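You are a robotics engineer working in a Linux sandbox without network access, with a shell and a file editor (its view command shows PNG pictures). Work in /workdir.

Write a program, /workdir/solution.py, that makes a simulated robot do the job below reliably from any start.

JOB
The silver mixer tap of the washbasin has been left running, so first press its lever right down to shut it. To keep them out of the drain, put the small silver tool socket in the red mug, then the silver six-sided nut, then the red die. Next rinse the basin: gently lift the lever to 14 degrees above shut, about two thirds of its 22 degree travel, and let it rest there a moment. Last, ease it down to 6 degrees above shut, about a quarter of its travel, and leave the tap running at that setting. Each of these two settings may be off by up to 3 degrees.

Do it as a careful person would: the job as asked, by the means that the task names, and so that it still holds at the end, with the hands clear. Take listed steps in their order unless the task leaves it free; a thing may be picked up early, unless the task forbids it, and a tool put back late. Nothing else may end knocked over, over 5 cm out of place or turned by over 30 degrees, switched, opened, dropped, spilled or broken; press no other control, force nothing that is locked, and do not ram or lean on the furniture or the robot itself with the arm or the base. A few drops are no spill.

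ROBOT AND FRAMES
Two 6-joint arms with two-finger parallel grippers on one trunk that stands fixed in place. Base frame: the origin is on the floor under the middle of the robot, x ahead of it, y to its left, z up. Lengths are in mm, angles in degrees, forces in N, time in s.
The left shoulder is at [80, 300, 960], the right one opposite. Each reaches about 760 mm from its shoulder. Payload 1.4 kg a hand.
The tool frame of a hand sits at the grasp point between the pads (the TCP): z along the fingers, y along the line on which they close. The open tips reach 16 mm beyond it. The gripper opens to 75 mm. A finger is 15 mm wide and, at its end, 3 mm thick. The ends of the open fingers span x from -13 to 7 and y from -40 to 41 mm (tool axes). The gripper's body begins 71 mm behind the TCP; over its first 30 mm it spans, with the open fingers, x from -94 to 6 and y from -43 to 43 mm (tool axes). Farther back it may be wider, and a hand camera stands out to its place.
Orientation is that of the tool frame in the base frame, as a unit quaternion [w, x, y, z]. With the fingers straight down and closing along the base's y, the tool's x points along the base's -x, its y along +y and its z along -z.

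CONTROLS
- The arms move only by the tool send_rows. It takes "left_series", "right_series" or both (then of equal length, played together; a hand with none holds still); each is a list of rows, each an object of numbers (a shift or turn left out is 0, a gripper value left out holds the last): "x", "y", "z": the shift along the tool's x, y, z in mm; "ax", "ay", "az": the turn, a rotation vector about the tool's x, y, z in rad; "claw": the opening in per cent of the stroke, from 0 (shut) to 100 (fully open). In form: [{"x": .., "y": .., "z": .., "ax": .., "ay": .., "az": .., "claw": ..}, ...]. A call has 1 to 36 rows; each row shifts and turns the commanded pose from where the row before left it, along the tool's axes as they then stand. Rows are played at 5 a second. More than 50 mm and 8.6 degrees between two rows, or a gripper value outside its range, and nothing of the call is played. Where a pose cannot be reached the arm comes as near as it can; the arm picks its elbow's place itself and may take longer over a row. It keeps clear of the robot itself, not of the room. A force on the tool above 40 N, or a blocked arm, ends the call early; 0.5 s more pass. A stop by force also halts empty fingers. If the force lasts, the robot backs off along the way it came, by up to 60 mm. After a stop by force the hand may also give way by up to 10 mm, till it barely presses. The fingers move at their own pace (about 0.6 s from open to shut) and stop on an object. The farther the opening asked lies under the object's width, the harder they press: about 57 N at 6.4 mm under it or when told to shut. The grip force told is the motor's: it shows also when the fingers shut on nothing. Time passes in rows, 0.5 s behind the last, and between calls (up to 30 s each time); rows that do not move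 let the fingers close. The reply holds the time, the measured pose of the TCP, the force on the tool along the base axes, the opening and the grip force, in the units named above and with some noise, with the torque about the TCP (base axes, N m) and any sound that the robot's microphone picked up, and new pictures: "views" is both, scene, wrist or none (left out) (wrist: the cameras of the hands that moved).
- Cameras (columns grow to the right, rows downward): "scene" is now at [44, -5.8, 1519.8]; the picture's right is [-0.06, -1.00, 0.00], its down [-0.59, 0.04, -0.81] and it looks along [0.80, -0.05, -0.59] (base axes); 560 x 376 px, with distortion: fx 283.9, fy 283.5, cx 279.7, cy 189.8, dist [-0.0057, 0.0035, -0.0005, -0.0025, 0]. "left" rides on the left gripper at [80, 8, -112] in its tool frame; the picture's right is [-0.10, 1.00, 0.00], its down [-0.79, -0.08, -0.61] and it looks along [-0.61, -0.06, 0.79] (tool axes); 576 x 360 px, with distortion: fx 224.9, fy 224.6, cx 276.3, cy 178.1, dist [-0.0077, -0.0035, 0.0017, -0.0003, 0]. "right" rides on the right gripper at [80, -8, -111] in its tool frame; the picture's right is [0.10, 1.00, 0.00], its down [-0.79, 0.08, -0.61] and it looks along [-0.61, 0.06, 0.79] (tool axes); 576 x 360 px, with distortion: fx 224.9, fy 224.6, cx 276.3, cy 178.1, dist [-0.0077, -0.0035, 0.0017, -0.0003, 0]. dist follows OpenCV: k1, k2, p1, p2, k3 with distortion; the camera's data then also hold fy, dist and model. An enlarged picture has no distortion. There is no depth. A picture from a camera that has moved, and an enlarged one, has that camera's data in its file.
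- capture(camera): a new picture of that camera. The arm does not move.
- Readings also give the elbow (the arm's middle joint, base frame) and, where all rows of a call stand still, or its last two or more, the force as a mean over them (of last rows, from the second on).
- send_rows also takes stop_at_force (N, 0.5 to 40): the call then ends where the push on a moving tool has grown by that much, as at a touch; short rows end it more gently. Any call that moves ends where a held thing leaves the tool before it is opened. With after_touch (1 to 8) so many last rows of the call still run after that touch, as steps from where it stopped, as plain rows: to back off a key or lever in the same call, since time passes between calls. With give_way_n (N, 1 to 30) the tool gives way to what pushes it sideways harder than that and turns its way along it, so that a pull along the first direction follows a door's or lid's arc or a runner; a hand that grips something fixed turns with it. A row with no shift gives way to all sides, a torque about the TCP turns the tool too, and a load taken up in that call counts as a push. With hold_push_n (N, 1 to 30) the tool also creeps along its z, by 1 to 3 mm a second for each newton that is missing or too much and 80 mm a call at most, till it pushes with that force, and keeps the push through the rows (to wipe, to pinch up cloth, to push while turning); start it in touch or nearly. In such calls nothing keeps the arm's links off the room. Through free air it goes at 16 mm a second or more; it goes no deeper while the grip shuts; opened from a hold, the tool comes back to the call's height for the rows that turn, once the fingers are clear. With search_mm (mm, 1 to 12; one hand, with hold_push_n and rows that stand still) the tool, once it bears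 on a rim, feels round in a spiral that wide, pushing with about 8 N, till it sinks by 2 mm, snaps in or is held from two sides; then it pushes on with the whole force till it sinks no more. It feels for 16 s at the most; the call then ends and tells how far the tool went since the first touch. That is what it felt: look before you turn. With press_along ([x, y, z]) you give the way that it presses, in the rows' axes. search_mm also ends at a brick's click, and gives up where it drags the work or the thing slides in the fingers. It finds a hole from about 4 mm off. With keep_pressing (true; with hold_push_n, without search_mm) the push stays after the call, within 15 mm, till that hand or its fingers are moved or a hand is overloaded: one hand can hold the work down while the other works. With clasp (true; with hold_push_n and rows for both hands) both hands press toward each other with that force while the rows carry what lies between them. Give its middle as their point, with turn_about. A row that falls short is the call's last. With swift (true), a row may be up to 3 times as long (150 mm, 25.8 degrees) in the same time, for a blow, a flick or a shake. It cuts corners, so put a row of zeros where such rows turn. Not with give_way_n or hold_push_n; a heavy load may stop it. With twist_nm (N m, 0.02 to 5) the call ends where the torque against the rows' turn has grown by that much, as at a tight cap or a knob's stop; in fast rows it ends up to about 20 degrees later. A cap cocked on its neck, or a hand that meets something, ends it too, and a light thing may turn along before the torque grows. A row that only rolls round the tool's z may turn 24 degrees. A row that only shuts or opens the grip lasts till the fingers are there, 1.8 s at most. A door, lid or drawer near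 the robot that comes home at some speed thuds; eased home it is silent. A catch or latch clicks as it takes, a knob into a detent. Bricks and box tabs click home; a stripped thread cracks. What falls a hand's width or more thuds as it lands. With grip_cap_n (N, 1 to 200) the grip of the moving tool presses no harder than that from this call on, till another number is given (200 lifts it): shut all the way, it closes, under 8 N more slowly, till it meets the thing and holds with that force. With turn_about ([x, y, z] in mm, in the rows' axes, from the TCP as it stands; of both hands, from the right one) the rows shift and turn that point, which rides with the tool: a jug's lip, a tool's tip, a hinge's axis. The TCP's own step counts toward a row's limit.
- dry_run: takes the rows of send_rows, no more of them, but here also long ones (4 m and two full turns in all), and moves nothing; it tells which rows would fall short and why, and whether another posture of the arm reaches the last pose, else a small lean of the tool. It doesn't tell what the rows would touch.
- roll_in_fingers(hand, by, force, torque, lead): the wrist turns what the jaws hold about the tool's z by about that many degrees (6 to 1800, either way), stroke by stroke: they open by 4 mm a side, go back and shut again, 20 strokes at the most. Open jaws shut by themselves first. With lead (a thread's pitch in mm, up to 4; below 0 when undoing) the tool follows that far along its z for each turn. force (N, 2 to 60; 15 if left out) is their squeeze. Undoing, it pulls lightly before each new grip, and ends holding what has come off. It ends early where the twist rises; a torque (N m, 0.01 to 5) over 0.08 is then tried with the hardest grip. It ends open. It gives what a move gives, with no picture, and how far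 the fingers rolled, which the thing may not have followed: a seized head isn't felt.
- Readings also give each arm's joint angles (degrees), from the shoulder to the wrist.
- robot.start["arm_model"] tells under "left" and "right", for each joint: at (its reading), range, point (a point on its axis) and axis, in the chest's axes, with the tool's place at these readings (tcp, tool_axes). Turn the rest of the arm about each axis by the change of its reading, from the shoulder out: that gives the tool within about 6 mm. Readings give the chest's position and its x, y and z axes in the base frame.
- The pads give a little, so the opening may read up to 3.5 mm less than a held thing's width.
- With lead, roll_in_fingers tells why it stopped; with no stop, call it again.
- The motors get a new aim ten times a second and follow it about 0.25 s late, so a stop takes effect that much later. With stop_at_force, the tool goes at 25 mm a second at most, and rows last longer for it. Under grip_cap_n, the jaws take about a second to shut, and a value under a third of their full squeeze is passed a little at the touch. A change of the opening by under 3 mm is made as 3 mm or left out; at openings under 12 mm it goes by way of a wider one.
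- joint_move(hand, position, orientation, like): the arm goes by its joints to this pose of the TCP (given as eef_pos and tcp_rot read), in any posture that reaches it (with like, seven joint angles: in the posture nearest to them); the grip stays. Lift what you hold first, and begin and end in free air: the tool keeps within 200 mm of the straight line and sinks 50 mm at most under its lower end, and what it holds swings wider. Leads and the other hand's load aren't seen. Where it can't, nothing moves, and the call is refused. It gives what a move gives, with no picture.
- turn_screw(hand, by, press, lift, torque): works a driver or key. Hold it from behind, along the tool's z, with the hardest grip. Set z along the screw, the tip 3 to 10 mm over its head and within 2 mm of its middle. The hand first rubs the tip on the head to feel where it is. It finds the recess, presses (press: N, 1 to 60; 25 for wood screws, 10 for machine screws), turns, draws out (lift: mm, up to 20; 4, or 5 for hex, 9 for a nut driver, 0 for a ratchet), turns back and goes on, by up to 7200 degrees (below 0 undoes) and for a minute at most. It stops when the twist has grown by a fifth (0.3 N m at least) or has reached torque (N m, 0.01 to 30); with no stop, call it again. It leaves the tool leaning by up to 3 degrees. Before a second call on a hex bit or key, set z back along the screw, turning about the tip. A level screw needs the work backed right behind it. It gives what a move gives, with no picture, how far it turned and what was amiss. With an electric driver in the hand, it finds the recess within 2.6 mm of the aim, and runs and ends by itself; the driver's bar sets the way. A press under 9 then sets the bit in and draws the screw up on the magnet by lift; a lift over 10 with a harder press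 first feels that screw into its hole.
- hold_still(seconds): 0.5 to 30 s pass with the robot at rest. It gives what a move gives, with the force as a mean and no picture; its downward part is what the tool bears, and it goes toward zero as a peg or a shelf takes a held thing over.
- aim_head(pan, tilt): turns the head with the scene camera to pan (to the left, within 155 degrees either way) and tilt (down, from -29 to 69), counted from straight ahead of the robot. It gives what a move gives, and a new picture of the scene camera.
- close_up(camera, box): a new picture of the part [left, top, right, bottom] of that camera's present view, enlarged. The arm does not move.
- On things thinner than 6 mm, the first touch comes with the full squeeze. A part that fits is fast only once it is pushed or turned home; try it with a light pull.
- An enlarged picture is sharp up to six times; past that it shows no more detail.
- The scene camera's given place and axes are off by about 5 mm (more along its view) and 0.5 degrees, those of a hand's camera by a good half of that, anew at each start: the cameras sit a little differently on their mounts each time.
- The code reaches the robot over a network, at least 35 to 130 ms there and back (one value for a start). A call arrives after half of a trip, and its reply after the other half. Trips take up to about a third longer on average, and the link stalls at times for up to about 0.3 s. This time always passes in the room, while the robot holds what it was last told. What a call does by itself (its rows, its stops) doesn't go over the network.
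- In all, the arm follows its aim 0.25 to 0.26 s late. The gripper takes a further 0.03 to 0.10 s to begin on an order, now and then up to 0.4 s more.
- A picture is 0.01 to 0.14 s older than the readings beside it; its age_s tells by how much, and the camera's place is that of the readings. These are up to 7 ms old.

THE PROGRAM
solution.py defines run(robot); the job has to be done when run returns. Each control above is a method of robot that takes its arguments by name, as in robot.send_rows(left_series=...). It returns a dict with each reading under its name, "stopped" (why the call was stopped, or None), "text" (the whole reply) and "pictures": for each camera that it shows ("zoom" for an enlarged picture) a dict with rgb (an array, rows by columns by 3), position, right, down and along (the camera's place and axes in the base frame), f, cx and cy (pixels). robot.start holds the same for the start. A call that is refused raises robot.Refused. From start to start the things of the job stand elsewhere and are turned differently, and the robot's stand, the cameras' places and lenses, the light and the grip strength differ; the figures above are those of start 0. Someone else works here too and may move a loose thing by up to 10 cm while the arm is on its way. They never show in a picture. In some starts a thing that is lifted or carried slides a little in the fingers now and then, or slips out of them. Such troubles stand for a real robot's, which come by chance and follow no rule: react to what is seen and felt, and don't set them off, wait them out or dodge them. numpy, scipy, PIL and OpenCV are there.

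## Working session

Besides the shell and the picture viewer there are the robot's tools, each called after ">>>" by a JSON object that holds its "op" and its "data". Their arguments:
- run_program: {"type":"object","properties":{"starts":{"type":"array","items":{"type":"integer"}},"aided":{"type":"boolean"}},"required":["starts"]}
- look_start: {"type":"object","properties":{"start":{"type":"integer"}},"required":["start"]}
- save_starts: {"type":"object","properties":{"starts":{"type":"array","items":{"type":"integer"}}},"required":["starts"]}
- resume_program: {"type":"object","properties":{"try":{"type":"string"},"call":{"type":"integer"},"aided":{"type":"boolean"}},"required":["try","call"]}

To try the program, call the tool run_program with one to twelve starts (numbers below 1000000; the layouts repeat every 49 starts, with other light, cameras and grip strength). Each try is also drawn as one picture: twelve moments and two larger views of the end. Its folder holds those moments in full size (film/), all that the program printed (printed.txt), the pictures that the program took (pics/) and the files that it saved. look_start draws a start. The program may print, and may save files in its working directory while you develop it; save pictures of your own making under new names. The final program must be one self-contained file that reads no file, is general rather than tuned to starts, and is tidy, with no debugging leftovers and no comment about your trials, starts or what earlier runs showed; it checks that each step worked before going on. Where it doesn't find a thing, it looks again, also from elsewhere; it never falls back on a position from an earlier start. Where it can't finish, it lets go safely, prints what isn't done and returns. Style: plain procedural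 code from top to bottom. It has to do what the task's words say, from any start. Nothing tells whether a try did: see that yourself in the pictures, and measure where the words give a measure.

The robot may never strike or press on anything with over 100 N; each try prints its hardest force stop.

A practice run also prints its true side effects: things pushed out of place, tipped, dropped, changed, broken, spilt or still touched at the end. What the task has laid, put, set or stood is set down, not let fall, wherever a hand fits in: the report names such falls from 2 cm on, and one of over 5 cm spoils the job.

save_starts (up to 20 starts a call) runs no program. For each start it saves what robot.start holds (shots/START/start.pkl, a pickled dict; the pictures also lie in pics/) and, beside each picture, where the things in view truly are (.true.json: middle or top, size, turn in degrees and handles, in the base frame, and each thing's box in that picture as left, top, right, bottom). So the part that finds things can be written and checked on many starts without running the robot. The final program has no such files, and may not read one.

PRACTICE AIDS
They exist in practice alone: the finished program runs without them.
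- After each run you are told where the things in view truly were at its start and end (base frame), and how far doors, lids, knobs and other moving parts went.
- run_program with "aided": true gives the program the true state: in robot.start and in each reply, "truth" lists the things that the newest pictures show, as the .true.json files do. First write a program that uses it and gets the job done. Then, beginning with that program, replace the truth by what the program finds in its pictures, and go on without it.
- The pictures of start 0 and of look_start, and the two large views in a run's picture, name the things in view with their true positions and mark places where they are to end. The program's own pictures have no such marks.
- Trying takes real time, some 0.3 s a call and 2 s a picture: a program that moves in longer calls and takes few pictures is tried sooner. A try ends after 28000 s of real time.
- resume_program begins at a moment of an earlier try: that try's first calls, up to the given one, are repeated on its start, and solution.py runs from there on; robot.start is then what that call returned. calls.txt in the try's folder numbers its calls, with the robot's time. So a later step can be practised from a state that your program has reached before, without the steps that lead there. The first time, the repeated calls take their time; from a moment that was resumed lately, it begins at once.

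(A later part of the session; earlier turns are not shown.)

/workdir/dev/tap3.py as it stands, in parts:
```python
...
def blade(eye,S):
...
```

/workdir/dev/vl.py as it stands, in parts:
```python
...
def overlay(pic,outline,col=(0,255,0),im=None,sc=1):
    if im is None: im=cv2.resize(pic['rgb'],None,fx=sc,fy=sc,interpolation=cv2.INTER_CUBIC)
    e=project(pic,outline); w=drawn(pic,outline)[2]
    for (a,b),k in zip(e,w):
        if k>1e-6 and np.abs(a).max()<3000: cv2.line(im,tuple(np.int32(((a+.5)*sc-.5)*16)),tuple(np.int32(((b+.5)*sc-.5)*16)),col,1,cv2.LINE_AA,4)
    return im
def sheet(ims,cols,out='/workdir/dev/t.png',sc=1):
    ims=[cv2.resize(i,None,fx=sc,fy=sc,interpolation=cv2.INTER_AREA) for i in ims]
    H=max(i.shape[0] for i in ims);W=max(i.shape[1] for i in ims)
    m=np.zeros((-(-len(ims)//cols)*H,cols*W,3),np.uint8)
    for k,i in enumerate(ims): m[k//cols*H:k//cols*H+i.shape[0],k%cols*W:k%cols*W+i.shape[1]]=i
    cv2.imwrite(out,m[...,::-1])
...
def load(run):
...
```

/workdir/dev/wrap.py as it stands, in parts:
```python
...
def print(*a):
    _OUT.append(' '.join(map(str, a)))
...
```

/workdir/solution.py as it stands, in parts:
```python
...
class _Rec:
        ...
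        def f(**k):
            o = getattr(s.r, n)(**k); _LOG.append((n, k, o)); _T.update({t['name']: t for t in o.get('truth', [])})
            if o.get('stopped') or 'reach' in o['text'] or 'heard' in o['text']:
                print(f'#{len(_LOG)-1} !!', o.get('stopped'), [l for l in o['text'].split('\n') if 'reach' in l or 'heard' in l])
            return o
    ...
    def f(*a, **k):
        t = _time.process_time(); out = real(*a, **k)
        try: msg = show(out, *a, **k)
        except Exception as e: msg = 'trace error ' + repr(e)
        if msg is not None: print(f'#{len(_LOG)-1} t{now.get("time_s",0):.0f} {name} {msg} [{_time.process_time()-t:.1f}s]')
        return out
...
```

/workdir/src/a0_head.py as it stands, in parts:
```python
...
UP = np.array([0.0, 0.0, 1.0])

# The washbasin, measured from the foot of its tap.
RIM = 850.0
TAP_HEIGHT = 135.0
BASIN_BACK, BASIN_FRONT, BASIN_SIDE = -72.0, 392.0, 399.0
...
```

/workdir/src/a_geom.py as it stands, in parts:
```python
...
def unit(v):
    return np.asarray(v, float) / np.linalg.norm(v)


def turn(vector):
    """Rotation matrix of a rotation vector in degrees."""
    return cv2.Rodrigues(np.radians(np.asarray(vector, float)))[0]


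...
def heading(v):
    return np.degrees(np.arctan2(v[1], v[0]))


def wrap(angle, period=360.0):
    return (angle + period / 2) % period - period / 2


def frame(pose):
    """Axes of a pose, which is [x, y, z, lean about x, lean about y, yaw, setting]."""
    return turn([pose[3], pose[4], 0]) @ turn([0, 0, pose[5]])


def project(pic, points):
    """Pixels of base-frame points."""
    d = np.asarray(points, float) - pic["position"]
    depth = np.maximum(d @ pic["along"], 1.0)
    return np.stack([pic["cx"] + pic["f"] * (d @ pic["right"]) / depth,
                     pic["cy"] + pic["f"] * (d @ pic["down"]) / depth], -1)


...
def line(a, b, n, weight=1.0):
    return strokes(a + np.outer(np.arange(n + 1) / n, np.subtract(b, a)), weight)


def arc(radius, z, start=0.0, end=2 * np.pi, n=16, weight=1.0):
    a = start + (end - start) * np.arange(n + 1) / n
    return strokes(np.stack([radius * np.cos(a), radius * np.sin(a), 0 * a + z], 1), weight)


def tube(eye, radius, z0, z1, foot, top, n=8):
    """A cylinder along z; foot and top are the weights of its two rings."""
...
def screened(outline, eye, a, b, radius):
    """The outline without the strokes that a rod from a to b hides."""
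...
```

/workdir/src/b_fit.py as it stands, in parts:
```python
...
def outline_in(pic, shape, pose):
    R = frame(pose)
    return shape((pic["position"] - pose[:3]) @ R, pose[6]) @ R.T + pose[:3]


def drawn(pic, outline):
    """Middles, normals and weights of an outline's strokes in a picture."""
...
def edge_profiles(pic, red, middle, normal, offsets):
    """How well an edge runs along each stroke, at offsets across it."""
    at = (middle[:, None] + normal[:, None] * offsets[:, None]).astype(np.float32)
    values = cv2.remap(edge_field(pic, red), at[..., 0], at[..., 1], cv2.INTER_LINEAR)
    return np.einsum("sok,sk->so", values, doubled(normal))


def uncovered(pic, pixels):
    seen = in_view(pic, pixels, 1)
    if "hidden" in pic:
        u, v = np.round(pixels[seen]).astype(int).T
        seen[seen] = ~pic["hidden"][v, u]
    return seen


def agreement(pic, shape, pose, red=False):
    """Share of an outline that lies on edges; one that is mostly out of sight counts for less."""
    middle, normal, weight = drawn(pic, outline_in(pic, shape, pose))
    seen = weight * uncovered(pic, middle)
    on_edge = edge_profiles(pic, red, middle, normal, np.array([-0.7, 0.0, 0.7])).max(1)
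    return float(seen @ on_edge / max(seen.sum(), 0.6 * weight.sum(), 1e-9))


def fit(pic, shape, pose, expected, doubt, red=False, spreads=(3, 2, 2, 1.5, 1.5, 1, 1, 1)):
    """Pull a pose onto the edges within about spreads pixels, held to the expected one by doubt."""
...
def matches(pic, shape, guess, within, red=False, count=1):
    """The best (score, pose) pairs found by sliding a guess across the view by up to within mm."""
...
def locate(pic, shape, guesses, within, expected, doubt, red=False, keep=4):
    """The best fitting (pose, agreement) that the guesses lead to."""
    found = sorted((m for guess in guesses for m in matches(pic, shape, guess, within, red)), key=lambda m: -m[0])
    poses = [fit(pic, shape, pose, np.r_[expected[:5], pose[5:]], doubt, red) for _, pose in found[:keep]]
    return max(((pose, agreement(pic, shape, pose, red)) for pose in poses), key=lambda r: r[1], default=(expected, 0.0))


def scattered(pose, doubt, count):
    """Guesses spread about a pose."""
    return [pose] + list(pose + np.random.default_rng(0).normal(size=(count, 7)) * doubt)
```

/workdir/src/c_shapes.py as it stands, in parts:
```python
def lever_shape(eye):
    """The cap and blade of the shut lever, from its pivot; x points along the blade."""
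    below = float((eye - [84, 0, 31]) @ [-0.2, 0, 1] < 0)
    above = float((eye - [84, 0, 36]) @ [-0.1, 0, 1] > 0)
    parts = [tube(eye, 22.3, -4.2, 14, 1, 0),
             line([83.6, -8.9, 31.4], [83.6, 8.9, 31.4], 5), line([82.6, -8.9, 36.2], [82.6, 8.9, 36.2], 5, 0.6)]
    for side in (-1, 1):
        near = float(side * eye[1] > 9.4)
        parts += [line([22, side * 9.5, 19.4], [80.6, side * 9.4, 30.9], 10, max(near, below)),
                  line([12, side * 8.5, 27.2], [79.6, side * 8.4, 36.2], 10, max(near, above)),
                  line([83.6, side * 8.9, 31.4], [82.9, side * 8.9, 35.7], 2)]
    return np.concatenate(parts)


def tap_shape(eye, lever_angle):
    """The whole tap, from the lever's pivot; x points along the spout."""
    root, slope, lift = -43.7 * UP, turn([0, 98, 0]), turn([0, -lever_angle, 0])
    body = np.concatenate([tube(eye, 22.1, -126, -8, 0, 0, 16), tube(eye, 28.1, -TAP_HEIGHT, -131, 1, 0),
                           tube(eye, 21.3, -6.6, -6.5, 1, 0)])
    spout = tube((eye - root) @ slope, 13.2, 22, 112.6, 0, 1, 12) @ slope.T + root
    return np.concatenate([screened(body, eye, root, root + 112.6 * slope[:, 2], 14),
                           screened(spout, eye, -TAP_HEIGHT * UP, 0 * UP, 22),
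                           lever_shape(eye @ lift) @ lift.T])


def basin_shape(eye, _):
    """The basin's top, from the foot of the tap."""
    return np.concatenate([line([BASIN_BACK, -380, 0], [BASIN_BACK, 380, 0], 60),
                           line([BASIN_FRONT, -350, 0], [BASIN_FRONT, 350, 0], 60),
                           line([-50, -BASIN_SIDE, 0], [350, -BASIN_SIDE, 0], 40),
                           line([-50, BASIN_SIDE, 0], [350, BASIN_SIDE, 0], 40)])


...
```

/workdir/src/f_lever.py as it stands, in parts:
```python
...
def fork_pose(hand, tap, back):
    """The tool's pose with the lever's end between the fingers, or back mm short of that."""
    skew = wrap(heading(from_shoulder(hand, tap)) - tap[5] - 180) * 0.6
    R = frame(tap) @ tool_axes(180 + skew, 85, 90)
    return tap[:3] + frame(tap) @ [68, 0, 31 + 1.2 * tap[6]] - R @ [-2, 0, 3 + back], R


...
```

View /workdir/dev/t.png

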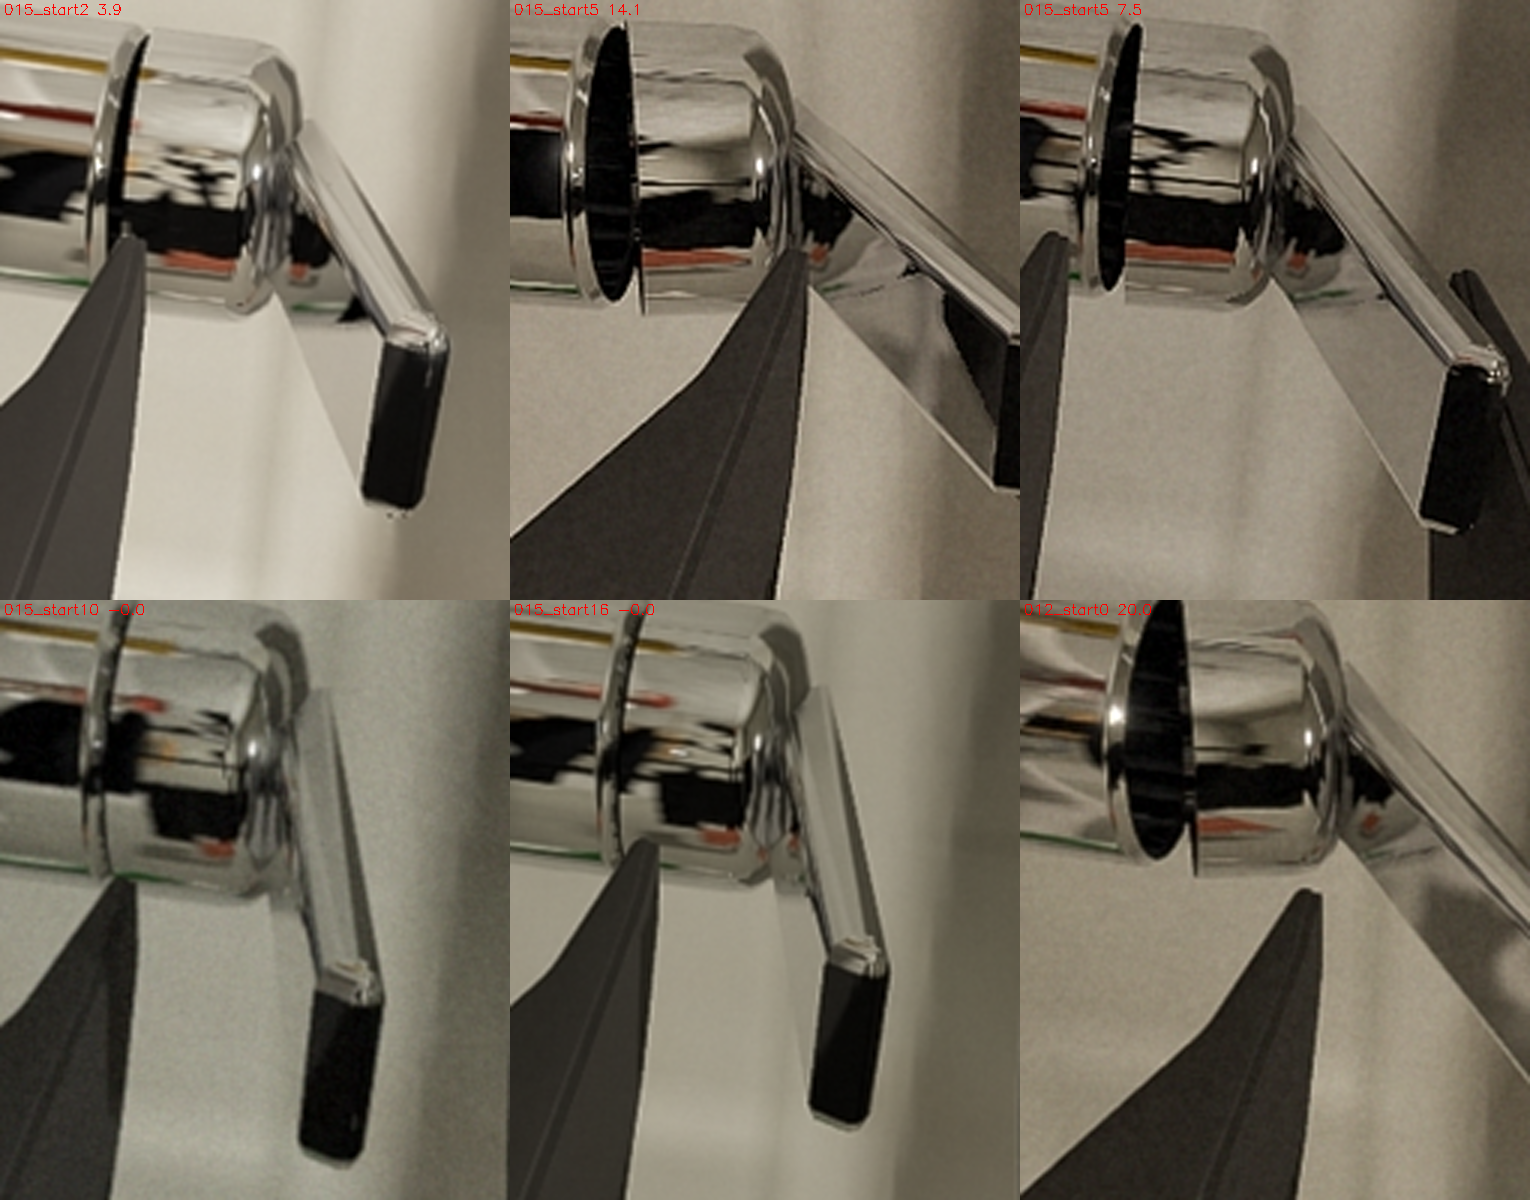

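```bash
cd /workdir/dev && cat > g1.py <<'E'
from vl import *
D=[d for d in pickle.load(open('tapviews.pkl','rb')) if d['cam']=='right']
def gap_angle(pic, tap, rb=20.8, zb=-4.6, win=4.5, mode=0):
    R = frame(tap); eye = (pic["position"] - tap[:3]) @ R
    around = 0.7*np.arctan2(eye[1], eye[0]) + np.linspace(-0.8, 0.8, 31)
    ring = np.c_[np.cos(around), np.sin(around), 0 * around]
    grey = cv2.GaussianBlur(np.log(pic["rgb"].mean(2).astype(np.float32) + 25), (0, 0), 0.7)
    shifts = np.arange(-2.5, 2.55, 0.1)
    def brightening(points):
        at = project(pic, (points[:, None] + shifts[:, None] * UP) @ R.T + tap[:3])
        seen = uncovered(pic, at.reshape(-1,2)).reshape(at.shape[:2])
        at=at.astype(np.float32)
        v = cv2.remap(grey, at[..., 0], at[..., 1], cv2.INTER_CUBIC)
        return (v[:, 4:] - v[:, :-4]) * seen[:, 2:-2]
    into = np.maximum(-brightening(ring * rb + zb * UP),0)
    angles = np.arange(max(tap[6] - win, 0), tap[6] + win, 0.1)
    S=[]
    for a in angles:
        out = np.maximum(brightening((ring * 22.3 - 4.2 * UP) @ turn([0, a, 0])),0)
        b=np.sqrt(into*out)
        S.append(b.max(1).mean() if mode==0 else cv2.blur(b,(1,9)).max(1).mean() if mode==1 else b.mean(0).max())
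    return angles[np.argmax(S)],max(S)
if __name__=='__main__':
  for mode in (0,1,2):
    rows=[]
    for d in D:
        a,s=gap_angle(d['pic'],d['pose'],mode=mode); eye=(d['pic']['position']-d['pose'][:3])@frame(d['pose'])
        rows.append((d['true'],a,s,np.linalg.norm(eye),np.degrees(np.arctan2(eye[2],np.hypot(*eye[:2]))),d['pose'][6]))
    rows=np.array(rows); print('mode',mode)
    for lo,hi in ((-1,.5),(.5,3),(3,5),(5,9),(9,13),(13,17),(17,22)):
        for far in (0,1):
            m=(rows[:,0]>lo)&(rows[:,0]<=hi)&((rows[:,3]>225)==far)
            if m.any(): e=rows[m,1]-rows[m,0]; f=rows[m,5]-rows[m,0]; print(f'  {lo}-{hi} far{far} n{m.sum()} gap err {e.mean():.2f} sd {e.std():.2f} [{e.min():.1f},{e.max():.1f}] s {rows[m,2].min():.2f}-{rows[m,2].max():.2f} elev {rows[m,4].mean():.0f} | fit err {f.mean():.2f} [{f.min():.1f},{f.max():.1f}]')
E
python g1.py
```

```text
Traceback (most recent call last):
  File "/workdir/dev/g1.py", line 27, in <module>
    a,s=gap_angle(d['pic'],d['pose'],mode=mode); eye=(d['pic']['position']-d['pose'][:3])@frame(d['pose'])
        ~~~~~~~~~^^^^^^^^^^^^^^^^^^^^^^^^^^^^^^
  File "/workdir/dev/g1.py", line 22, in gap_angle
    return angles[np.argmax(S)],max(S)
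                  ~~~~~~~~~^^^
ValueError: attempt to get argmax of an empty sequence
```

```bash
cd /workdir/dev && sed -i 's/angles = np.arange(max(tap\[6\] - win, 0), tap\[6\] + win, 0.1)/angles = np.arange(max(tap[6] - win, 0), max(tap[6],0) + win, 0.1)/' g1.py && python g1.py
```

```text
mode 0
  -1-0.5 far0 n51 gap err 3.82 sd 1.72 [2.3,10.8] s 0.04-0.32 elev 10 | fit err 0.73 [-1.9,6.5]
  -1-0.5 far1 n18 gap err 4.04 sd 0.73 [2.8,5.6] s 0.12-0.31 elev 8 | fit err -0.18 [-1.8,1.3]
  0.5-3 far0 n3 gap err 1.37 sd 0.46 [0.9,2.0] s 0.44-0.65 elev 11 | fit err -3.60 [-4.6,-1.7]
  3-5 far0 n11 gap err 1.53 sd 0.27 [0.8,1.8] s 0.35-0.52 elev 10 | fit err 1.08 [-3.6,2.3]
  3-5 far1 n9 gap err 1.00 sd 0.19 [0.7,1.2] s 0.38-0.61 elev 8 | fit err -1.76 [-2.9,-0.9]
  5-9 far0 n9 gap err 2.91 sd 0.39 [2.3,3.5] s 0.42-0.57 elev 8 | fit err -0.51 [-1.4,0.5]
  9-13 far0 n7 gap err 2.30 sd 3.45 [-6.1,4.4] s 0.12-0.48 elev 11 | fit err -2.41 [-16.6,0.5]
  13-17 far0 n13 gap err 4.43 sd 0.44 [3.8,5.2] s 0.18-0.48 elev 10 | fit err 0.14 [-0.6,1.7]
  17-22 far0 n23 gap err 5.43 sd 0.59 [4.3,7.0] s 0.18-0.40 elev 13 | fit err 1.05 [-0.1,2.6]
  17-22 far1 n15 gap err 3.91 sd 1.56 [-1.7,4.8] s 0.21-0.35 elev 13 | fit err -0.09 [-1.1,0.4]
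mode 1
  -1-0.5 far0 n51 gap err 3.65 sd 1.48 [1.8,10.8] s 0.03-0.27 elev 10 | fit err 0.73 [-1.9,6.5]
  -1-0.5 far1 n18 gap err 3.89 sd 0.73 [2.9,5.6] s 0.09-0.28 elev 8 | fit err -0.18 [-1.8,1.3]
  0.5-3 far0 n3 gap err 1.40 sd 0.37 [1.0,1.9] s 0.43-0.63 elev 11 | fit err -3.60 [-4.6,-1.7]
  3-5 far0 n11 gap err 1.57 sd 0.26 [0.8,1.8] s 0.34-0.51 elev 10 | fit err 1.08 [-3.6,2.3]
  3-5 far1 n9 gap err 0.94 sd 0.24 [0.4,1.2] s 0.37-0.60 elev 8 | fit err -1.76 [-2.9,-0.9]
  5-9 far0 n9 gap err 2.93 sd 0.38 [2.4,3.5] s 0.36-0.55 elev 8 | fit err -0.51 [-1.4,0.5]
  9-13 far0 n7 gap err 2.31 sd 3.42 [-6.0,4.4] s 0.07-0.47 elev 11 | fit err -2.41 [-16.6,0.5]
  13-17 far0 n13 gap err 4.48 sd 0.48 [3.8,5.5] s 0.17-0.45 elev 10 | fit err 0.14 [-0.6,1.7]
  17-22 far0 n23 gap err 5.45 sd 0.60 [4.3,7.0] s 0.17-0.38 elev 13 | fit err 1.05 [-0.1,2.6]
  17-22 far1 n15 gap err 4.31 sd 0.42 [3.3,4.8] s 0.18-0.33 elev 13 | fit err -0.09 [-1.1,0.4]
mode 2
  -1-0.5 far0 n51 gap err 3.57 sd 1.45 [1.8,10.8] s 0.02-0.24 elev 10 | fit err 0.73 [-1.9,6.5]
  -1-0.5 far1 n18 gap err 3.81 sd 0.62 [2.9,5.1] s 0.06-0.26 elev 8 | fit err -0.18 [-1.8,1.3]
  0.5-3 far0 n3 gap err 1.50 sd 0.37 [1.1,2.0] s 0.41-0.58 elev 11 | fit err -3.60 [-4.6,-1.7]
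  3-5 far0 n11 gap err 1.49 sd 0.25 [0.8,1.8] s 0.33-0.50 elev 10 | fit err 1.08 [-3.6,2.3]
  3-5 far1 n9 gap err 0.88 sd 0.25 [0.4,1.3] s 0.37-0.56 elev 8 | fit err -1.76 [-2.9,-0.9]
  5-9 far0 n9 gap err 2.94 sd 0.34 [2.4,3.5] s 0.29-0.50 elev 8 | fit err -0.51 [-1.4,0.5]
  9-13 far0 n7 gap err 2.33 sd 3.34 [-5.8,4.4] s 0.04-0.44 elev 11 | fit err -2.41 [-16.6,0.5]
  13-17 far0 n13 gap err 4.44 sd 0.42 [3.8,5.3] s 0.15-0.39 elev 10 | fit err 0.14 [-0.6,1.7]
  17-22 far0 n23 gap err 5.44 sd 0.59 [4.3,7.0] s 0.15-0.32 elev 13 | fit err 1.05 [-0.1,2.6]
  17-22 far1 n15 gap err 3.91 sd 1.53 [-1.6,4.8] s 0.18-0.30 elev 13 | fit err -0.09 [-1.1,0.4]
```

```bash
cd /workdir/dev && cat > g2.py <<'E'
from vl import *
D=[d for d in pickle.load(open('tapviews.pkl','rb')) if d['cam']=='right']
ims=[]
sel=[]
for t in (0,2,3.9,7.5,10.6,14,17,20):
    c=sorted(D,key=lambda d:abs(d['true']-t)+0.001*np.linalg.norm(d['pic']['position']-d['pose'][:3]))[0]; sel.append(c)
for d in sel:
    pic,tap=d['pic'],d['pose']; R=frame(tap); eye=(pic['position']-tap[:3])@R
    az=np.radians(np.arange(-110,90,0.6)); z=np.arange(14,-14,-0.1)
    P=np.stack(np.broadcast_arrays(22*np.cos(az)[None],22*np.sin(az)[None],z[:,None]),-1)
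    at=project(pic,P@R.T+tap[:3]).astype(np.float32); im=cv2.remap(pic['rgb'],at[...,0],at[...,1],cv2.INTER_CUBIC)
    for zz in (-4.2,): cv2.line(im,(0,int((14-zz)*10)),(333,int((14-zz)*10)),(0,255,0),1)
    a=np.radians(d['true'])
    for k in range(0,len(az),6): cv2.circle(im,(k,int((14-(22.3*np.cos(az[k])*np.sin(a)-4.2*np.cos(a)))*10)),1,(255,0,0),-1)
    cv2.putText(im,f"{d['run']} {d['true']} az{heading(eye):.0f} el{np.degrees(np.arcsin(unit(eye)[2])):.0f}",(3,14),0,.5,(255,255,0),1); ims.append(im)
sheet(ims,4)
E
python g2.py
```

```text
(no output)
```

View /workdir/dev/t.png

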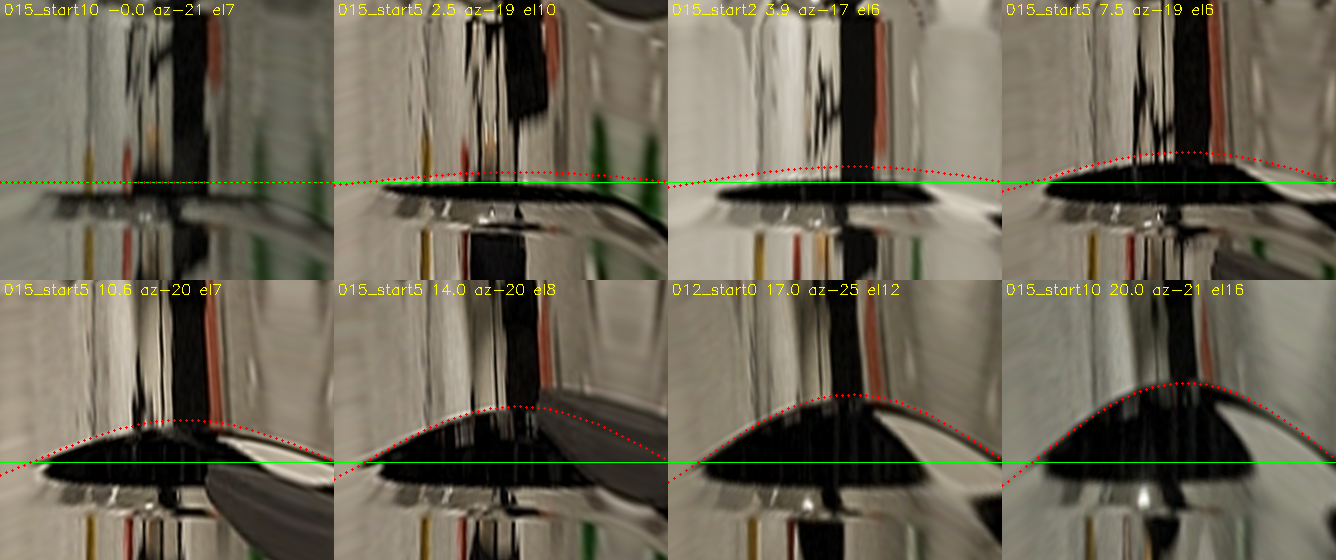

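```bash
cd /workdir/dev && cat > k2.py <<'E'
from vl import *
import os
S0=dict(hx=-6.,hz=0.,rb=22.1,zr=-9.,rt=20.8,zt=-6.2,rf=28.1,zf0=-135.,zf1=-131.,rz=-43.7,sa=98.,rs=13.2,sl=112.6,rc=22.3,zc=-6.,
        w0=9.5,w1=9.4,b0=18.,b1=30.,t0=25.5,t1=35.,u0=8.5,u1=8.4,lb=83.6,lt=82.6,wt=8.9,tb=30.4,tt=35.2)
def make(S):
    S=type('S',(),S)
    def lever(eye):
        below = float((eye - [84, 0, 30]) @ [-0.2, 0, 1] < 0); above = float((eye - [84, 0, 35]) @ [-0.1, 0, 1] > 0)
        parts = [tube(eye, S.rc, S.zc, 12, 1, 0), line([S.lb, -S.wt, S.tb], [S.lb, S.wt, S.tb], 5), line([S.lt, -S.wt, S.tt], [S.lt, S.wt, S.tt], 5, 0.6)]
        for side in (-1, 1):
            near = float(side * eye[1] > 9.4)
            parts += [line([22, side * S.w0, S.b0], [80, side * S.w1, S.b1], 10, max(near, below)),
                      line([12, side * S.u0, S.t0], [79, side * S.u1, S.t1], 10, max(near, above)),
                      line([S.lb, side * S.wt, S.tb], [S.lt, side * S.wt, S.tt], 2)]
        return np.concatenate(parts)
    def tap(eye,angle):
        root, slope, lift, hinge = S.rz * UP, turn([0, S.sa, 0]), turn([0, -angle, 0]), np.array([S.hx,0,S.hz])
        body = np.concatenate([tube(eye, S.rb, -126, S.zr, 0, 1, 16), tube(eye, S.rf, S.zf0, S.zf1, 1, 0)])
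        spout = tube((eye - root) @ slope, S.rs, 22, S.sl, 0, 1, 12) @ slope.T + root
        return np.concatenate([screened(body, eye, root, root + S.sl * slope[:, 2], 14), screened(spout, eye, -TAP_HEIGHT * UP, 0 * UP, 22),
                               (lever((eye-hinge) @ lift+hinge)-hinge) @ lift.T+hinge])
    return tap
def system(d,S,keys,spread):
    pic,pose=d['pic'],d['pose']; sh=make(S); R=frame(pose); eye=(pic['position']-pose[:3])@R; local=sh(eye,pose[6])
    middle,normal,weight=drawn(pic,local@R.T+pose[:3])
    offsets=np.linspace(-3*spread,3*spread,19); near=np.maximum(edge_profiles(pic,False,middle,normal,offsets),0)**2
    near*=np.exp(-0.5*(offsets/spread)**2)*spread/3; total=near.sum(1); offset=near@offsets/np.maximum(total,1e-9)
    weight=weight*uncovered(pic,middle)*total/(total+0.3)/(20*(spread**2+offset**2))
    nud=[local@frame(o).T+o[:3] for o in pose+0.02*np.eye(7)[:6]]+[make({**S,k:S[k]+0.02})(eye,pose[6])@R.T+pose[:3] for k in keys]
    J=((project(pic,nud).mean(2)-middle)*normal).sum(2).T/0.02
    return J.T@(J*weight[:,None]),J.T@(offset*weight)
def research(d,S,n,wide):
    sh=make(S); pic=d['pic']; doubt=np.array([5,5,5,1.5,1.5,2,0.001])*wide; best=(agreement(pic,sh,d['pose']),d['pose'])
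    ms=sorted((m for g in scattered(d['pose'],doubt,n*4) for m in matches(pic,sh,g,20)),key=lambda m:-m[0])[:n]
    for _,g in ms:
        p=fit(pic,sh,g,d['pose'],doubt*3,spreads=(5,4,3,3,2,2,1.5,1,1)); s=agreement(pic,sh,p)
        if s>best[0]: best=(s,p)
    d['pose']=best[1]; return best[0]
if __name__=='__main__':
    if os.path.exists('k2.pkl'): S,P=pickle.load(open('k2.pkl','rb'))
    else: S,P=dict(S0),{}
    D=pickle.load(open('tapviews.pkl','rb')); keep=[]; 
    for d in D:
        d['pose'][6]=d['true']; d['pose']=P.get((d['run'],d['i']),d['pose'])
        if not any(k['run']==d['run'] and k['cam']==d['cam'] and abs(k['true']-d['true'])<1 and np.linalg.norm(k['pic']['position']-d['pic']['position'])<12 for k in keep): keep.append(d)
    D=keep; print(len(D)); keys=[k for k in S if k not in ('rb','zf0','rt','zt')]
    for rnd in range(int(sys.argv[1])):
        sc=[research(d,S,4,1) for d in D]; print('round',rnd,'mean score %.3f'%np.mean(sc),flush=True)
        for spread in (3,2,2,1.5,1.5,1):
            H=np.eye(len(keys))*0.3; g=np.zeros(len(keys)); st=[]
            for d in D:
                A,b=system(d,S,keys,spread); pr=np.diag(1/np.array([15,15,15,3,3,3.])**2); bb=b[:6].copy()
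                if d['cam']=='scene': pr=np.diag(1/np.array([8,8,6,.5,.5,.7])**2)
                e=d['tt'][:6]-d['pose'][:6]; e[5]=wrap(e[5]); e[:3]-=frame(d['tt'])@[S['hx'],0,S['hz']]; bb+=pr@e
                Ai=np.linalg.inv(A[:6,:6]+pr); H+=A[6:,6:]-A[6:,:6]@Ai@A[:6,6:]; g+=b[6:]-A[6:,:6]@Ai@bb; st.append((Ai,bb,A[:6,6:]))
            ds=np.linalg.solve(H,g)*1.3
            for k,v in zip(keys,ds): S[k]+=v
            for d,(Ai,bb,B) in zip(D,st): d['pose'][:6]+=Ai@(bb*1.3-B@ds)
        print({k:round(float(v),1) for k,v in S.items()},flush=True)
        pickle.dump((S,{(d['run'],d['i']):d['pose'] for d in D}),open('k2.pkl','wb'))
    sh=make(S); H=[d for d in D if d['cam']=='right']; H=sorted(H,key=lambda d:np.linalg.norm(d['pic']['position']-d['pose'][:3]))[::len(H)//8][:6]
    sheet([overlay(d['pic'],outline_in(d['pic'],sh,d['pose'])) for d in H],3,sc=.9)
E
rm -f k2.pkl; time python k2.py 4
```

```text
82
round 0 mean score 0.482
{'hx': -8.5, 'hz': 2.2, 'rb': 22.1, 'zr': -8.6, 'rt': 20.8, 'zt': -6.2, 'rf': 27.8, 'zf0': -135.0, 'zf1': -131.0, 'rz': -42.2, 'sa': 97.4, 'rs': 12.8, 'sl': 115.7, 'rc': 22.1, 'zc': -6.8, 'w0': 9.4, 'w1': 9.3, 'b0': 16.6, 'b1': 28.6, 't0': 24.0, 't1': 32.7, 'u0': 9.4, 'u1': 9.6, 'lb': 83.4, 'lt': 84.0, 'wt': 8.8, 'tb': 28.4, 'tt': 34.2}
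round 1 mean score 0.503
{'hx': -9.5, 'hz': 3.3, 'rb': 22.1, 'zr': -7.6, 'rt': 20.8, 'zt': -6.2, 'rf': 27.6, 'zf0': -135.0, 'zf1': -131.0, 'rz': -41.6, 'sa': 97.8, 'rs': 12.7, 'sl': 116.7, 'rc': 22.1, 'zc': -7.1, 'w0': 9.4, 'w1': 9.3, 'b0': 16.2, 'b1': 27.8, 't0': 23.6, 't1': 31.5, 'u0': 9.6, 'u1': 9.9, 'lb': 83.9, 'lt': 84.1, 'wt': 8.9, 'tb': 27.6, 'tt': 33.8}
round 2 mean score 0.509
{'hx': -7.6, 'hz': 2.7, 'rb': 22.1, 'zr': -6.8, 'rt': 20.8, 'zt': -6.2, 'rf': 27.6, 'zf0': -135.0, 'zf1': -131.0, 'rz': -41.4, 'sa': 97.8, 'rs': 12.7, 'sl': 116.9, 'rc': 22.2, 'zc': -6.7, 'w0': 9.4, 'w1': 9.3, 'b0': 16.6, 'b1': 28.2, 't0': 24.0, 't1': 31.8, 'u0': 9.7, 'u1': 9.9, 'lb': 84.0, 'lt': 84.2, 'wt': 8.9, 'tb': 28.0, 'tt': 34.2}
round 3 mean score 0.517
{'hx': -7.3, 'hz': 2.1, 'rb': 22.1, 'zr': -6.7, 'rt': 20.8, 'zt': -6.2, 'rf': 27.6, 'zf0': -135.0, 'zf1': -131.0, 'rz': -41.4, 'sa': 97.7, 'rs': 12.7, 'sl': 116.8, 'rc': 22.2, 'zc': -6.6, 'w0': 9.3, 'w1': 9.3, 'b0': 16.7, 'b1': 28.3, 't0': 24.0, 't1': 31.9, 'u0': 9.7, 'u1': 9.9, 'lb': 84.0, 'lt': 84.1, 'wt': 8.9, 'tb': 28.1, 'tt': 34.3}
real	1m41.380s
user	1m41.193s
sys	0m0.256s
```

View /workdir/dev/t.png

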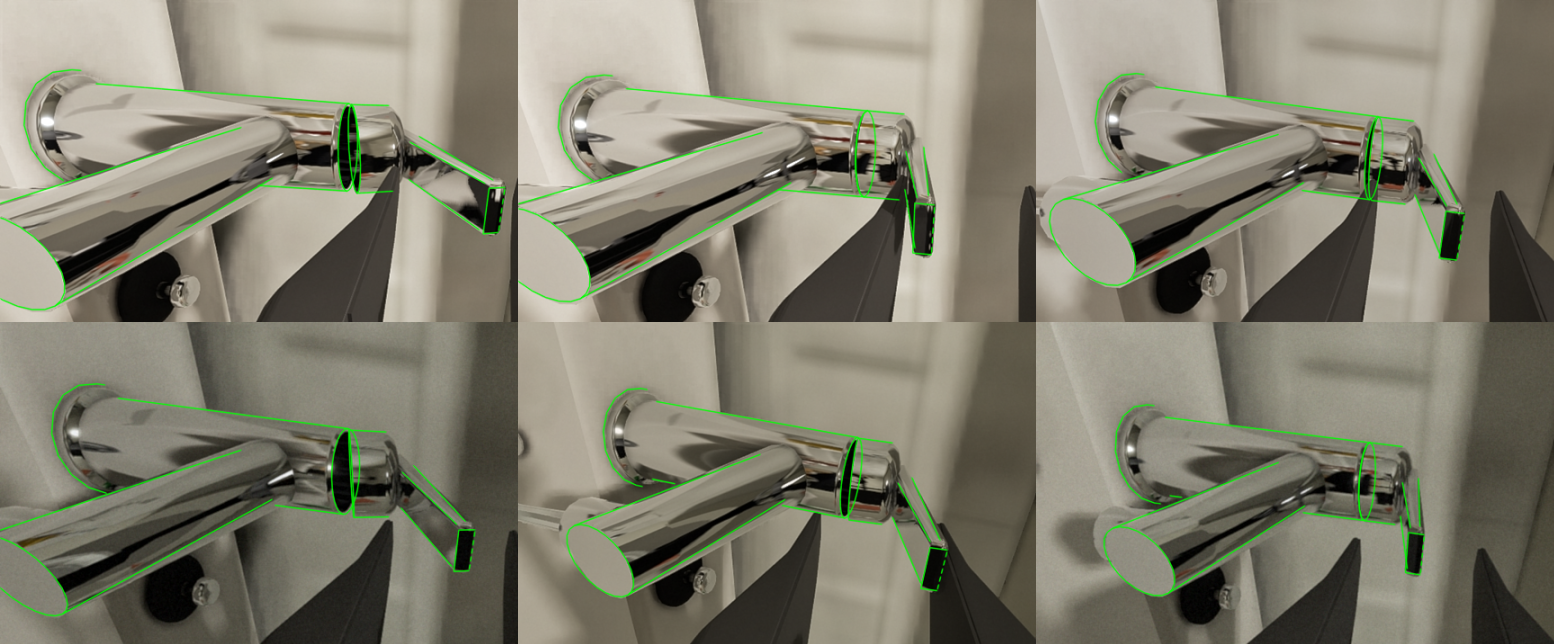

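```bash
cd /workdir/dev && python - <<'E'
s=open('k2.py').read()
s=s.replace("tube(eye, S.rb, -126, S.zr, 0, 1, 16), ","tube(eye, S.rb, -126, -9, 0, 0, 16), arc(S.rt, S.zt, np.arctan2(eye[1],eye[0])-1.2, np.arctan2(eye[1],eye[0])+1.2, 10), ")
s=s.replace("('rb','zf0','rt','zt')","('rb','zf0','zr')")
open('k2.py','w').write(s)
E
python k2.py 5 | tail -3
cat > k3.py <<'E'
from k2 import *
S,P=pickle.load(open('k2.pkl','rb')); sh=make(S)
D=[d for d in pickle.load(open('tapviews.pkl','rb')) if (d['run'],d['i']) in P]
rows=[]
for d in D:
    p0=P[d['run'],d['i']]; pic=d['pic']; rng=np.random.default_rng(d['i'])
    doubt=np.array([3,3,3,1,1,1,3.]) if d['cam']=='right' else np.array([20,20,3,.3,.3,1,5])
    e=p0+rng.normal(size=7)*doubt*.7
    p,s=locate(pic,sh,scattered(e,doubt,30),3*doubt[0]+4,e,doubt*1.5,keep=6)
    for _ in range(2): p=fit(pic,sh,p,e,doubt*2,spreads=(2,1.5,1,1))
    rows.append((d['cam']=='right',d['true'],p[6]-d['true'],agreement(pic,sh,p),agreement(pic,sh,p0),np.linalg.norm(pic['position']-p0[:3]),np.linalg.norm(p[:3]-p0[:3])))
r=np.array(rows)
for name,m in (('head',r[:,0]==0),('near',(r[:,0]==1)&(r[:,5]<200)),('far',(r[:,0]==1)&(r[:,5]>=200))):
    print(name,m.sum(),'err mean %.2f sd %.2f'%(r[m,2].mean(),r[m,2].std()),np.sort(r[m,2]),'score %.2f (%.2f) min %.2f'%(r[m,3].mean(),r[m,4].mean(),r[m,3].min()),'pos %.1f'%r[m,6].max())
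for d in D:
    if d['cam']=='scene': print((P[d['run'],d['i']][:3]-d['tt'][:3])@frame(d['tt']),end=' ')
E
python k3.py
```

```text
{'hx': -7.5, 'hz': 0.1, 'rb': 22.1, 'zr': -6.7, 'rt': 20.5, 'zt': -7.4, 'rf': 27.8, 'zf0': -135.0, 'zf1': -131.0, 'rz': -41.9, 'sa': 97.3, 'rs': 12.6, 'sl': 116.0, 'rc': 22.0, 'zc': -7.0, 'w0': 9.3, 'w1': 9.2, 'b0': 16.2, 'b1': 28.2, 't0': 23.4, 't1': 31.8, 'u0': 9.6, 'u1': 9.8, 'lb': 83.6, 'lt': 83.7, 'wt': 8.9, 'tb': 27.9, 'tt': 34.1}
round 4 mean score 0.551
{'hx': -7.5, 'hz': 0.1, 'rb': 22.1, 'zr': -6.7, 'rt': 20.5, 'zt': -7.4, 'rf': 27.8, 'zf0': -135.0, 'zf1': -131.0, 'rz': -41.9, 'sa': 97.3, 'rs': 12.6, 'sl': 116.0, 'rc': 22.0, 'zc': -7.0, 'w0': 9.3, 'w1': 9.2, 'b0': 16.2, 'b1': 28.2, 't0': 23.4, 't1': 31.8, 'u0': 9.6, 'u1': 9.8, 'lb': 83.6, 'lt': 83.7, 'wt': 8.9, 'tb': 27.9, 'tt': 34.1}
head 12 err mean -0.10 sd 0.68 [-1.2 -0.7 -0.7 -0.6 -0.5 -0.5  0.2  0.3  0.3  0.4  0.6  1.2] score 0.54 (0.53) min 0.49 pos 6.8
near 5 err mean -0.17 sd 0.32 [-0.6 -0.4 -0.3  0.1  0.3] score 0.60 (0.59) min 0.59 pos 0.4
far 65 err mean 0.18 sd 0.62 [-1.1 -0.8 -0.7 -0.7 -0.5 -0.5 -0.5 -0.4 -0.3 -0.2 -0.2 -0.2 -0.2 -0.2 -0.2 -0.2 -0.2 -0.1 -0.1 -0.1 -0.1 -0.1 -0.1 -0.1 -0.1 -0.1 -0.  -0.   0.   0.   0.   0.   0.1  0.1  0.1  0.1  0.1  0.1  0.1
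  0.1  0.2  0.2  0.2  0.2  0.2  0.3  0.3  0.4  0.4  0.4  0.5  0.5  0.5  0.5  0.6  0.7  0.9  1.1  1.1  1.3  1.4  1.5  1.5  2.   2.1] score 0.55 (0.55) min 0.43 pos 4.1
[3.8 0.1 6.1] [3.4 0.5 4.4] [11.6  0.8 -2.5] [11.6  0.8 -3.3] [11.2  0.6 -2.7] [10.8  7.6 -3.1] [11.   7.5 -3. ] [10.9  7.5 -3.1] [6.3 7.7 7.2] [5.1 8.2 5. ] [ 5.9 -3.   2.5] [ 5.  -2.7 -0.6] 
```

```bash
cd /workdir && python - <<'E'
s=open('src/c_shapes.py').read()
old=s[:s.index('def basin_shape')]
new='''def lever_shape(eye):
    """The cap and blade of the shut lever, from its hinge; x points along the blade."""
    below = float((eye - [91, 0, 30]) @ [-0.2, 0, 1] < 0)
    above = float((eye - [91, 0, 35]) @ [-0.1, 0, 1] > 0)
    parts = [tube(eye - TAP_AXIS, 22, -7, 12, 1, 0) + TAP_AXIS,
             line([91.1, -8.9, 27.9], [91.1, 8.9, 27.9], 5), line([91.2, -8.9, 34.1], [91.2, 8.9, 34.1], 5, 0.6)]
    for side in (-1, 1):
        near = float(side * eye[1] > 9.4)
        parts += [line([29.5, side * 9.3, 16.2], [87.5, side * 9.2, 28.2], 10, max(near, below)),
                  line([19.5, side * 9.6, 23.4], [86.5, side * 9.8, 31.8], 10, max(near, above)),
                  line([91.1, side * 8.9, 27.9], [91.2, side * 8.9, 34.1], 2)]
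    return np.concatenate(parts)


def tap_shape(eye, lever_angle):
    """The whole tap, from the lever's hinge; x points along the spout."""
    root, slope, lift = -41.9 * UP, turn([0, 97.3, 0]), turn([0, -lever_angle, 0])
    lever, eye = lever_shape(eye @ lift) @ lift.T, eye - TAP_AXIS
    facing = np.arctan2(eye[1], eye[0])
    body = np.concatenate([tube(eye, 22.1, -126, -9, 0, 0, 16), tube(eye, 27.8, -TAP_HEIGHT, -131, 1, 0),
                           arc(20.5, -7.4, facing - 1.2, facing + 1.2, 10)])
    spout = tube((eye - root) @ slope, 12.6, 22, 116, 0, 1, 12) @ slope.T + root
    return np.concatenate([screened(body, eye, root, root + 116 * slope[:, 2], 14) + TAP_AXIS,
                           screened(spout, eye, -TAP_HEIGHT * UP, 0 * UP, 22) + TAP_AXIS, lever])


'''
s=s.replace(old,new); open('src/c_shapes.py','w').write(s)
s=open('src/a0_head.py').read()
s=s.replace("# The washbasin, measured from the foot of its tap.","# The washbasin, measured from under the hinge of its tap's lever.").replace("TAP_HEIGHT = 135.0","TAP_HEIGHT, TAP_AXIS = 135.0, np.array([7.5, 0.0, 0.0])")
open('src/a0_head.py','w').write(s)
s=open('src/f_lever.py').read()
s=s.replace("[68, 0, 31 + 1.2 * tap[6]]","[74, 0, 28.5 + 1.3 * tap[6]]")
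open('src/f_lever.py','w').write(s)
E
mv src/b_fit.py src/c_fit.py; mv src/c_shapes.py src/b_shapes.py
python - <<'E'
p='/workdir/src/'
s=open(p+'b_shapes.py').read()
if not s.startswith('\n'): open(p+'b_shapes.py','w').write('\n\n'+s)
s=open(p+'c_fit.py').read()
if not s.startswith('\n'): open(p+'c_fit.py','w').write('\n\n'+s)
E
cd dev; cat > g1.py <<'E'
from vl import *
S,P=pickle.load(open('k2.pkl','rb'))
D=[d for d in pickle.load(open('tapviews.pkl','rb')) if d['cam']=='right' and (d['run'],d['i']) in P]
def gap_angle(pic, tap, win=3, mode=0):
    R = frame(tap); eye = (pic["position"] - tap[:3]) @ R
    around = np.arctan2(eye[1], eye[0]) + np.linspace(-0.8, 0.8, 31)
    ring = np.c_[np.cos(around), np.sin(around), 0 * around]
    grey = cv2.GaussianBlur(np.log(pic["rgb"].mean(2).astype(np.float32) + 25), (0, 0), 0.7)
    shifts = np.arange(-1.5, 1.55, 0.1)
    def brightening(points):
        at = project(pic, (points[:, None] + shifts[:, None] * UP) @ R.T + tap[:3])
        seen = uncovered(pic, at.reshape(-1,2)).reshape(at.shape[:2])
        at=at.astype(np.float32)
        v = cv2.remap(grey, at[..., 0], at[..., 1], cv2.INTER_CUBIC)
        return (v[:, 4:] - v[:, :-4]) * seen[:, 2:-2]
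    into = np.maximum(-brightening(ring * 20.5 - 7.4 * UP + TAP_AXIS),0)
    angles = np.arange(max(tap[6] - win, 0), max(tap[6],0) + win, 0.1)
    S=[]
    for a in angles:
        out = np.maximum(brightening((ring * 22 - 7 * UP + TAP_AXIS) @ turn([0, a, 0])),0)
        b=np.sqrt(into*out)
        S.append(b.max(1).mean() if mode==0 else b.mean(0).max())
    return angles[np.argmax(S)],max(S)
for mode in (0,2):
    rows=[]
    for d in D:
        p=P[d['run'],d['i']].copy(); p[:3]-=frame(p)@TAP_AXIS; p[6]+=np.random.uniform(-1.5,1.5)
        a,s=gap_angle(d['pic'],p,mode=mode); eye=(d['pic']['position']-p[:3])@frame(p)
        rows.append((d['true'],a,s,np.linalg.norm(eye),np.degrees(np.arctan2(eye[2],np.hypot(*eye[:2])))))
    rows=np.array(rows); print('mode',mode)
    for lo,hi in ((-1,.5),(.5,3),(3,5),(5,9),(9,13),(13,17),(17,22)):
        for far in (0,1):
            m=(rows[:,0]>lo)&(rows[:,0]<=hi)&((rows[:,3]>235)==far)
            if m.any(): e=rows[m,1]-rows[m,0]; print(f'  {lo}-{hi} far{far} n{m.sum()} gap err {e.mean():.2f} sd {e.std():.2f} [{e.min():.1f},{e.max():.1f}] s {rows[m,2].min():.2f}-{rows[m,2].max():.2f} elev {rows[m,4].mean():.0f}')
E
python g1.py
```

```text
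mode 0
  -1-0.5 far0 n9 gap err 2.33 sd 0.23 [2.0,2.8] s 0.18-0.32 elev 9
  -1-0.5 far1 n12 gap err 2.69 sd 0.38 [1.9,3.3] s 0.10-0.32 elev 7
  0.5-3 far0 n3 gap err 0.36 sd 0.41 [-0.1,0.9] s 0.45-0.67 elev 11
  3-5 far0 n2 gap err 0.12 sd 0.08 [0.0,0.2] s 0.39-0.57 elev 7
  3-5 far1 n3 gap err -0.21 sd 0.16 [-0.4,-0.1] s 0.43-0.56 elev 7
  5-9 far0 n6 gap err 0.16 sd 0.38 [-0.4,0.7] s 0.47-0.62 elev 8
  9-13 far0 n7 gap err 0.06 sd 0.45 [-0.7,0.6] s 0.35-0.56 elev 10
  13-17 far0 n4 gap err 0.20 sd 0.35 [-0.2,0.7] s 0.37-0.48 elev 11
  17-22 far0 n9 gap err -0.41 sd 0.31 [-0.9,0.1] s 0.36-0.49 elev 14
  17-22 far1 n15 gap err -0.64 sd 0.39 [-1.4,0.1] s 0.29-0.49 elev 13
mode 2
  -1-0.5 far0 n9 gap err 2.37 sd 0.18 [2.0,2.7] s 0.15-0.29 elev 9
  -1-0.5 far1 n12 gap err 2.67 sd 0.38 [2.3,3.7] s 0.07-0.28 elev 7
  0.5-3 far0 n3 gap err 0.36 sd 0.36 [-0.1,0.8] s 0.43-0.66 elev 11
  3-5 far0 n2 gap err 0.12 sd 0.10 [0.0,0.2] s 0.38-0.56 elev 7
  3-5 far1 n3 gap err -0.28 sd 0.06 [-0.3,-0.2] s 0.41-0.55 elev 7
  5-9 far0 n6 gap err 0.12 sd 0.37 [-0.5,0.6] s 0.39-0.61 elev 8
  9-13 far0 n7 gap err 0.06 sd 0.44 [-0.6,0.8] s 0.35-0.55 elev 10
  13-17 far0 n4 gap err 0.27 sd 0.34 [-0.1,0.6] s 0.36-0.42 elev 11
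  17-22 far0 n9 gap err -0.26 sd 0.23 [-0.5,0.2] s 0.34-0.47 elev 14
  17-22 far1 n15 gap err -0.61 sd 0.40 [-1.6,0.0] s 0.27-0.47 elev 13
```

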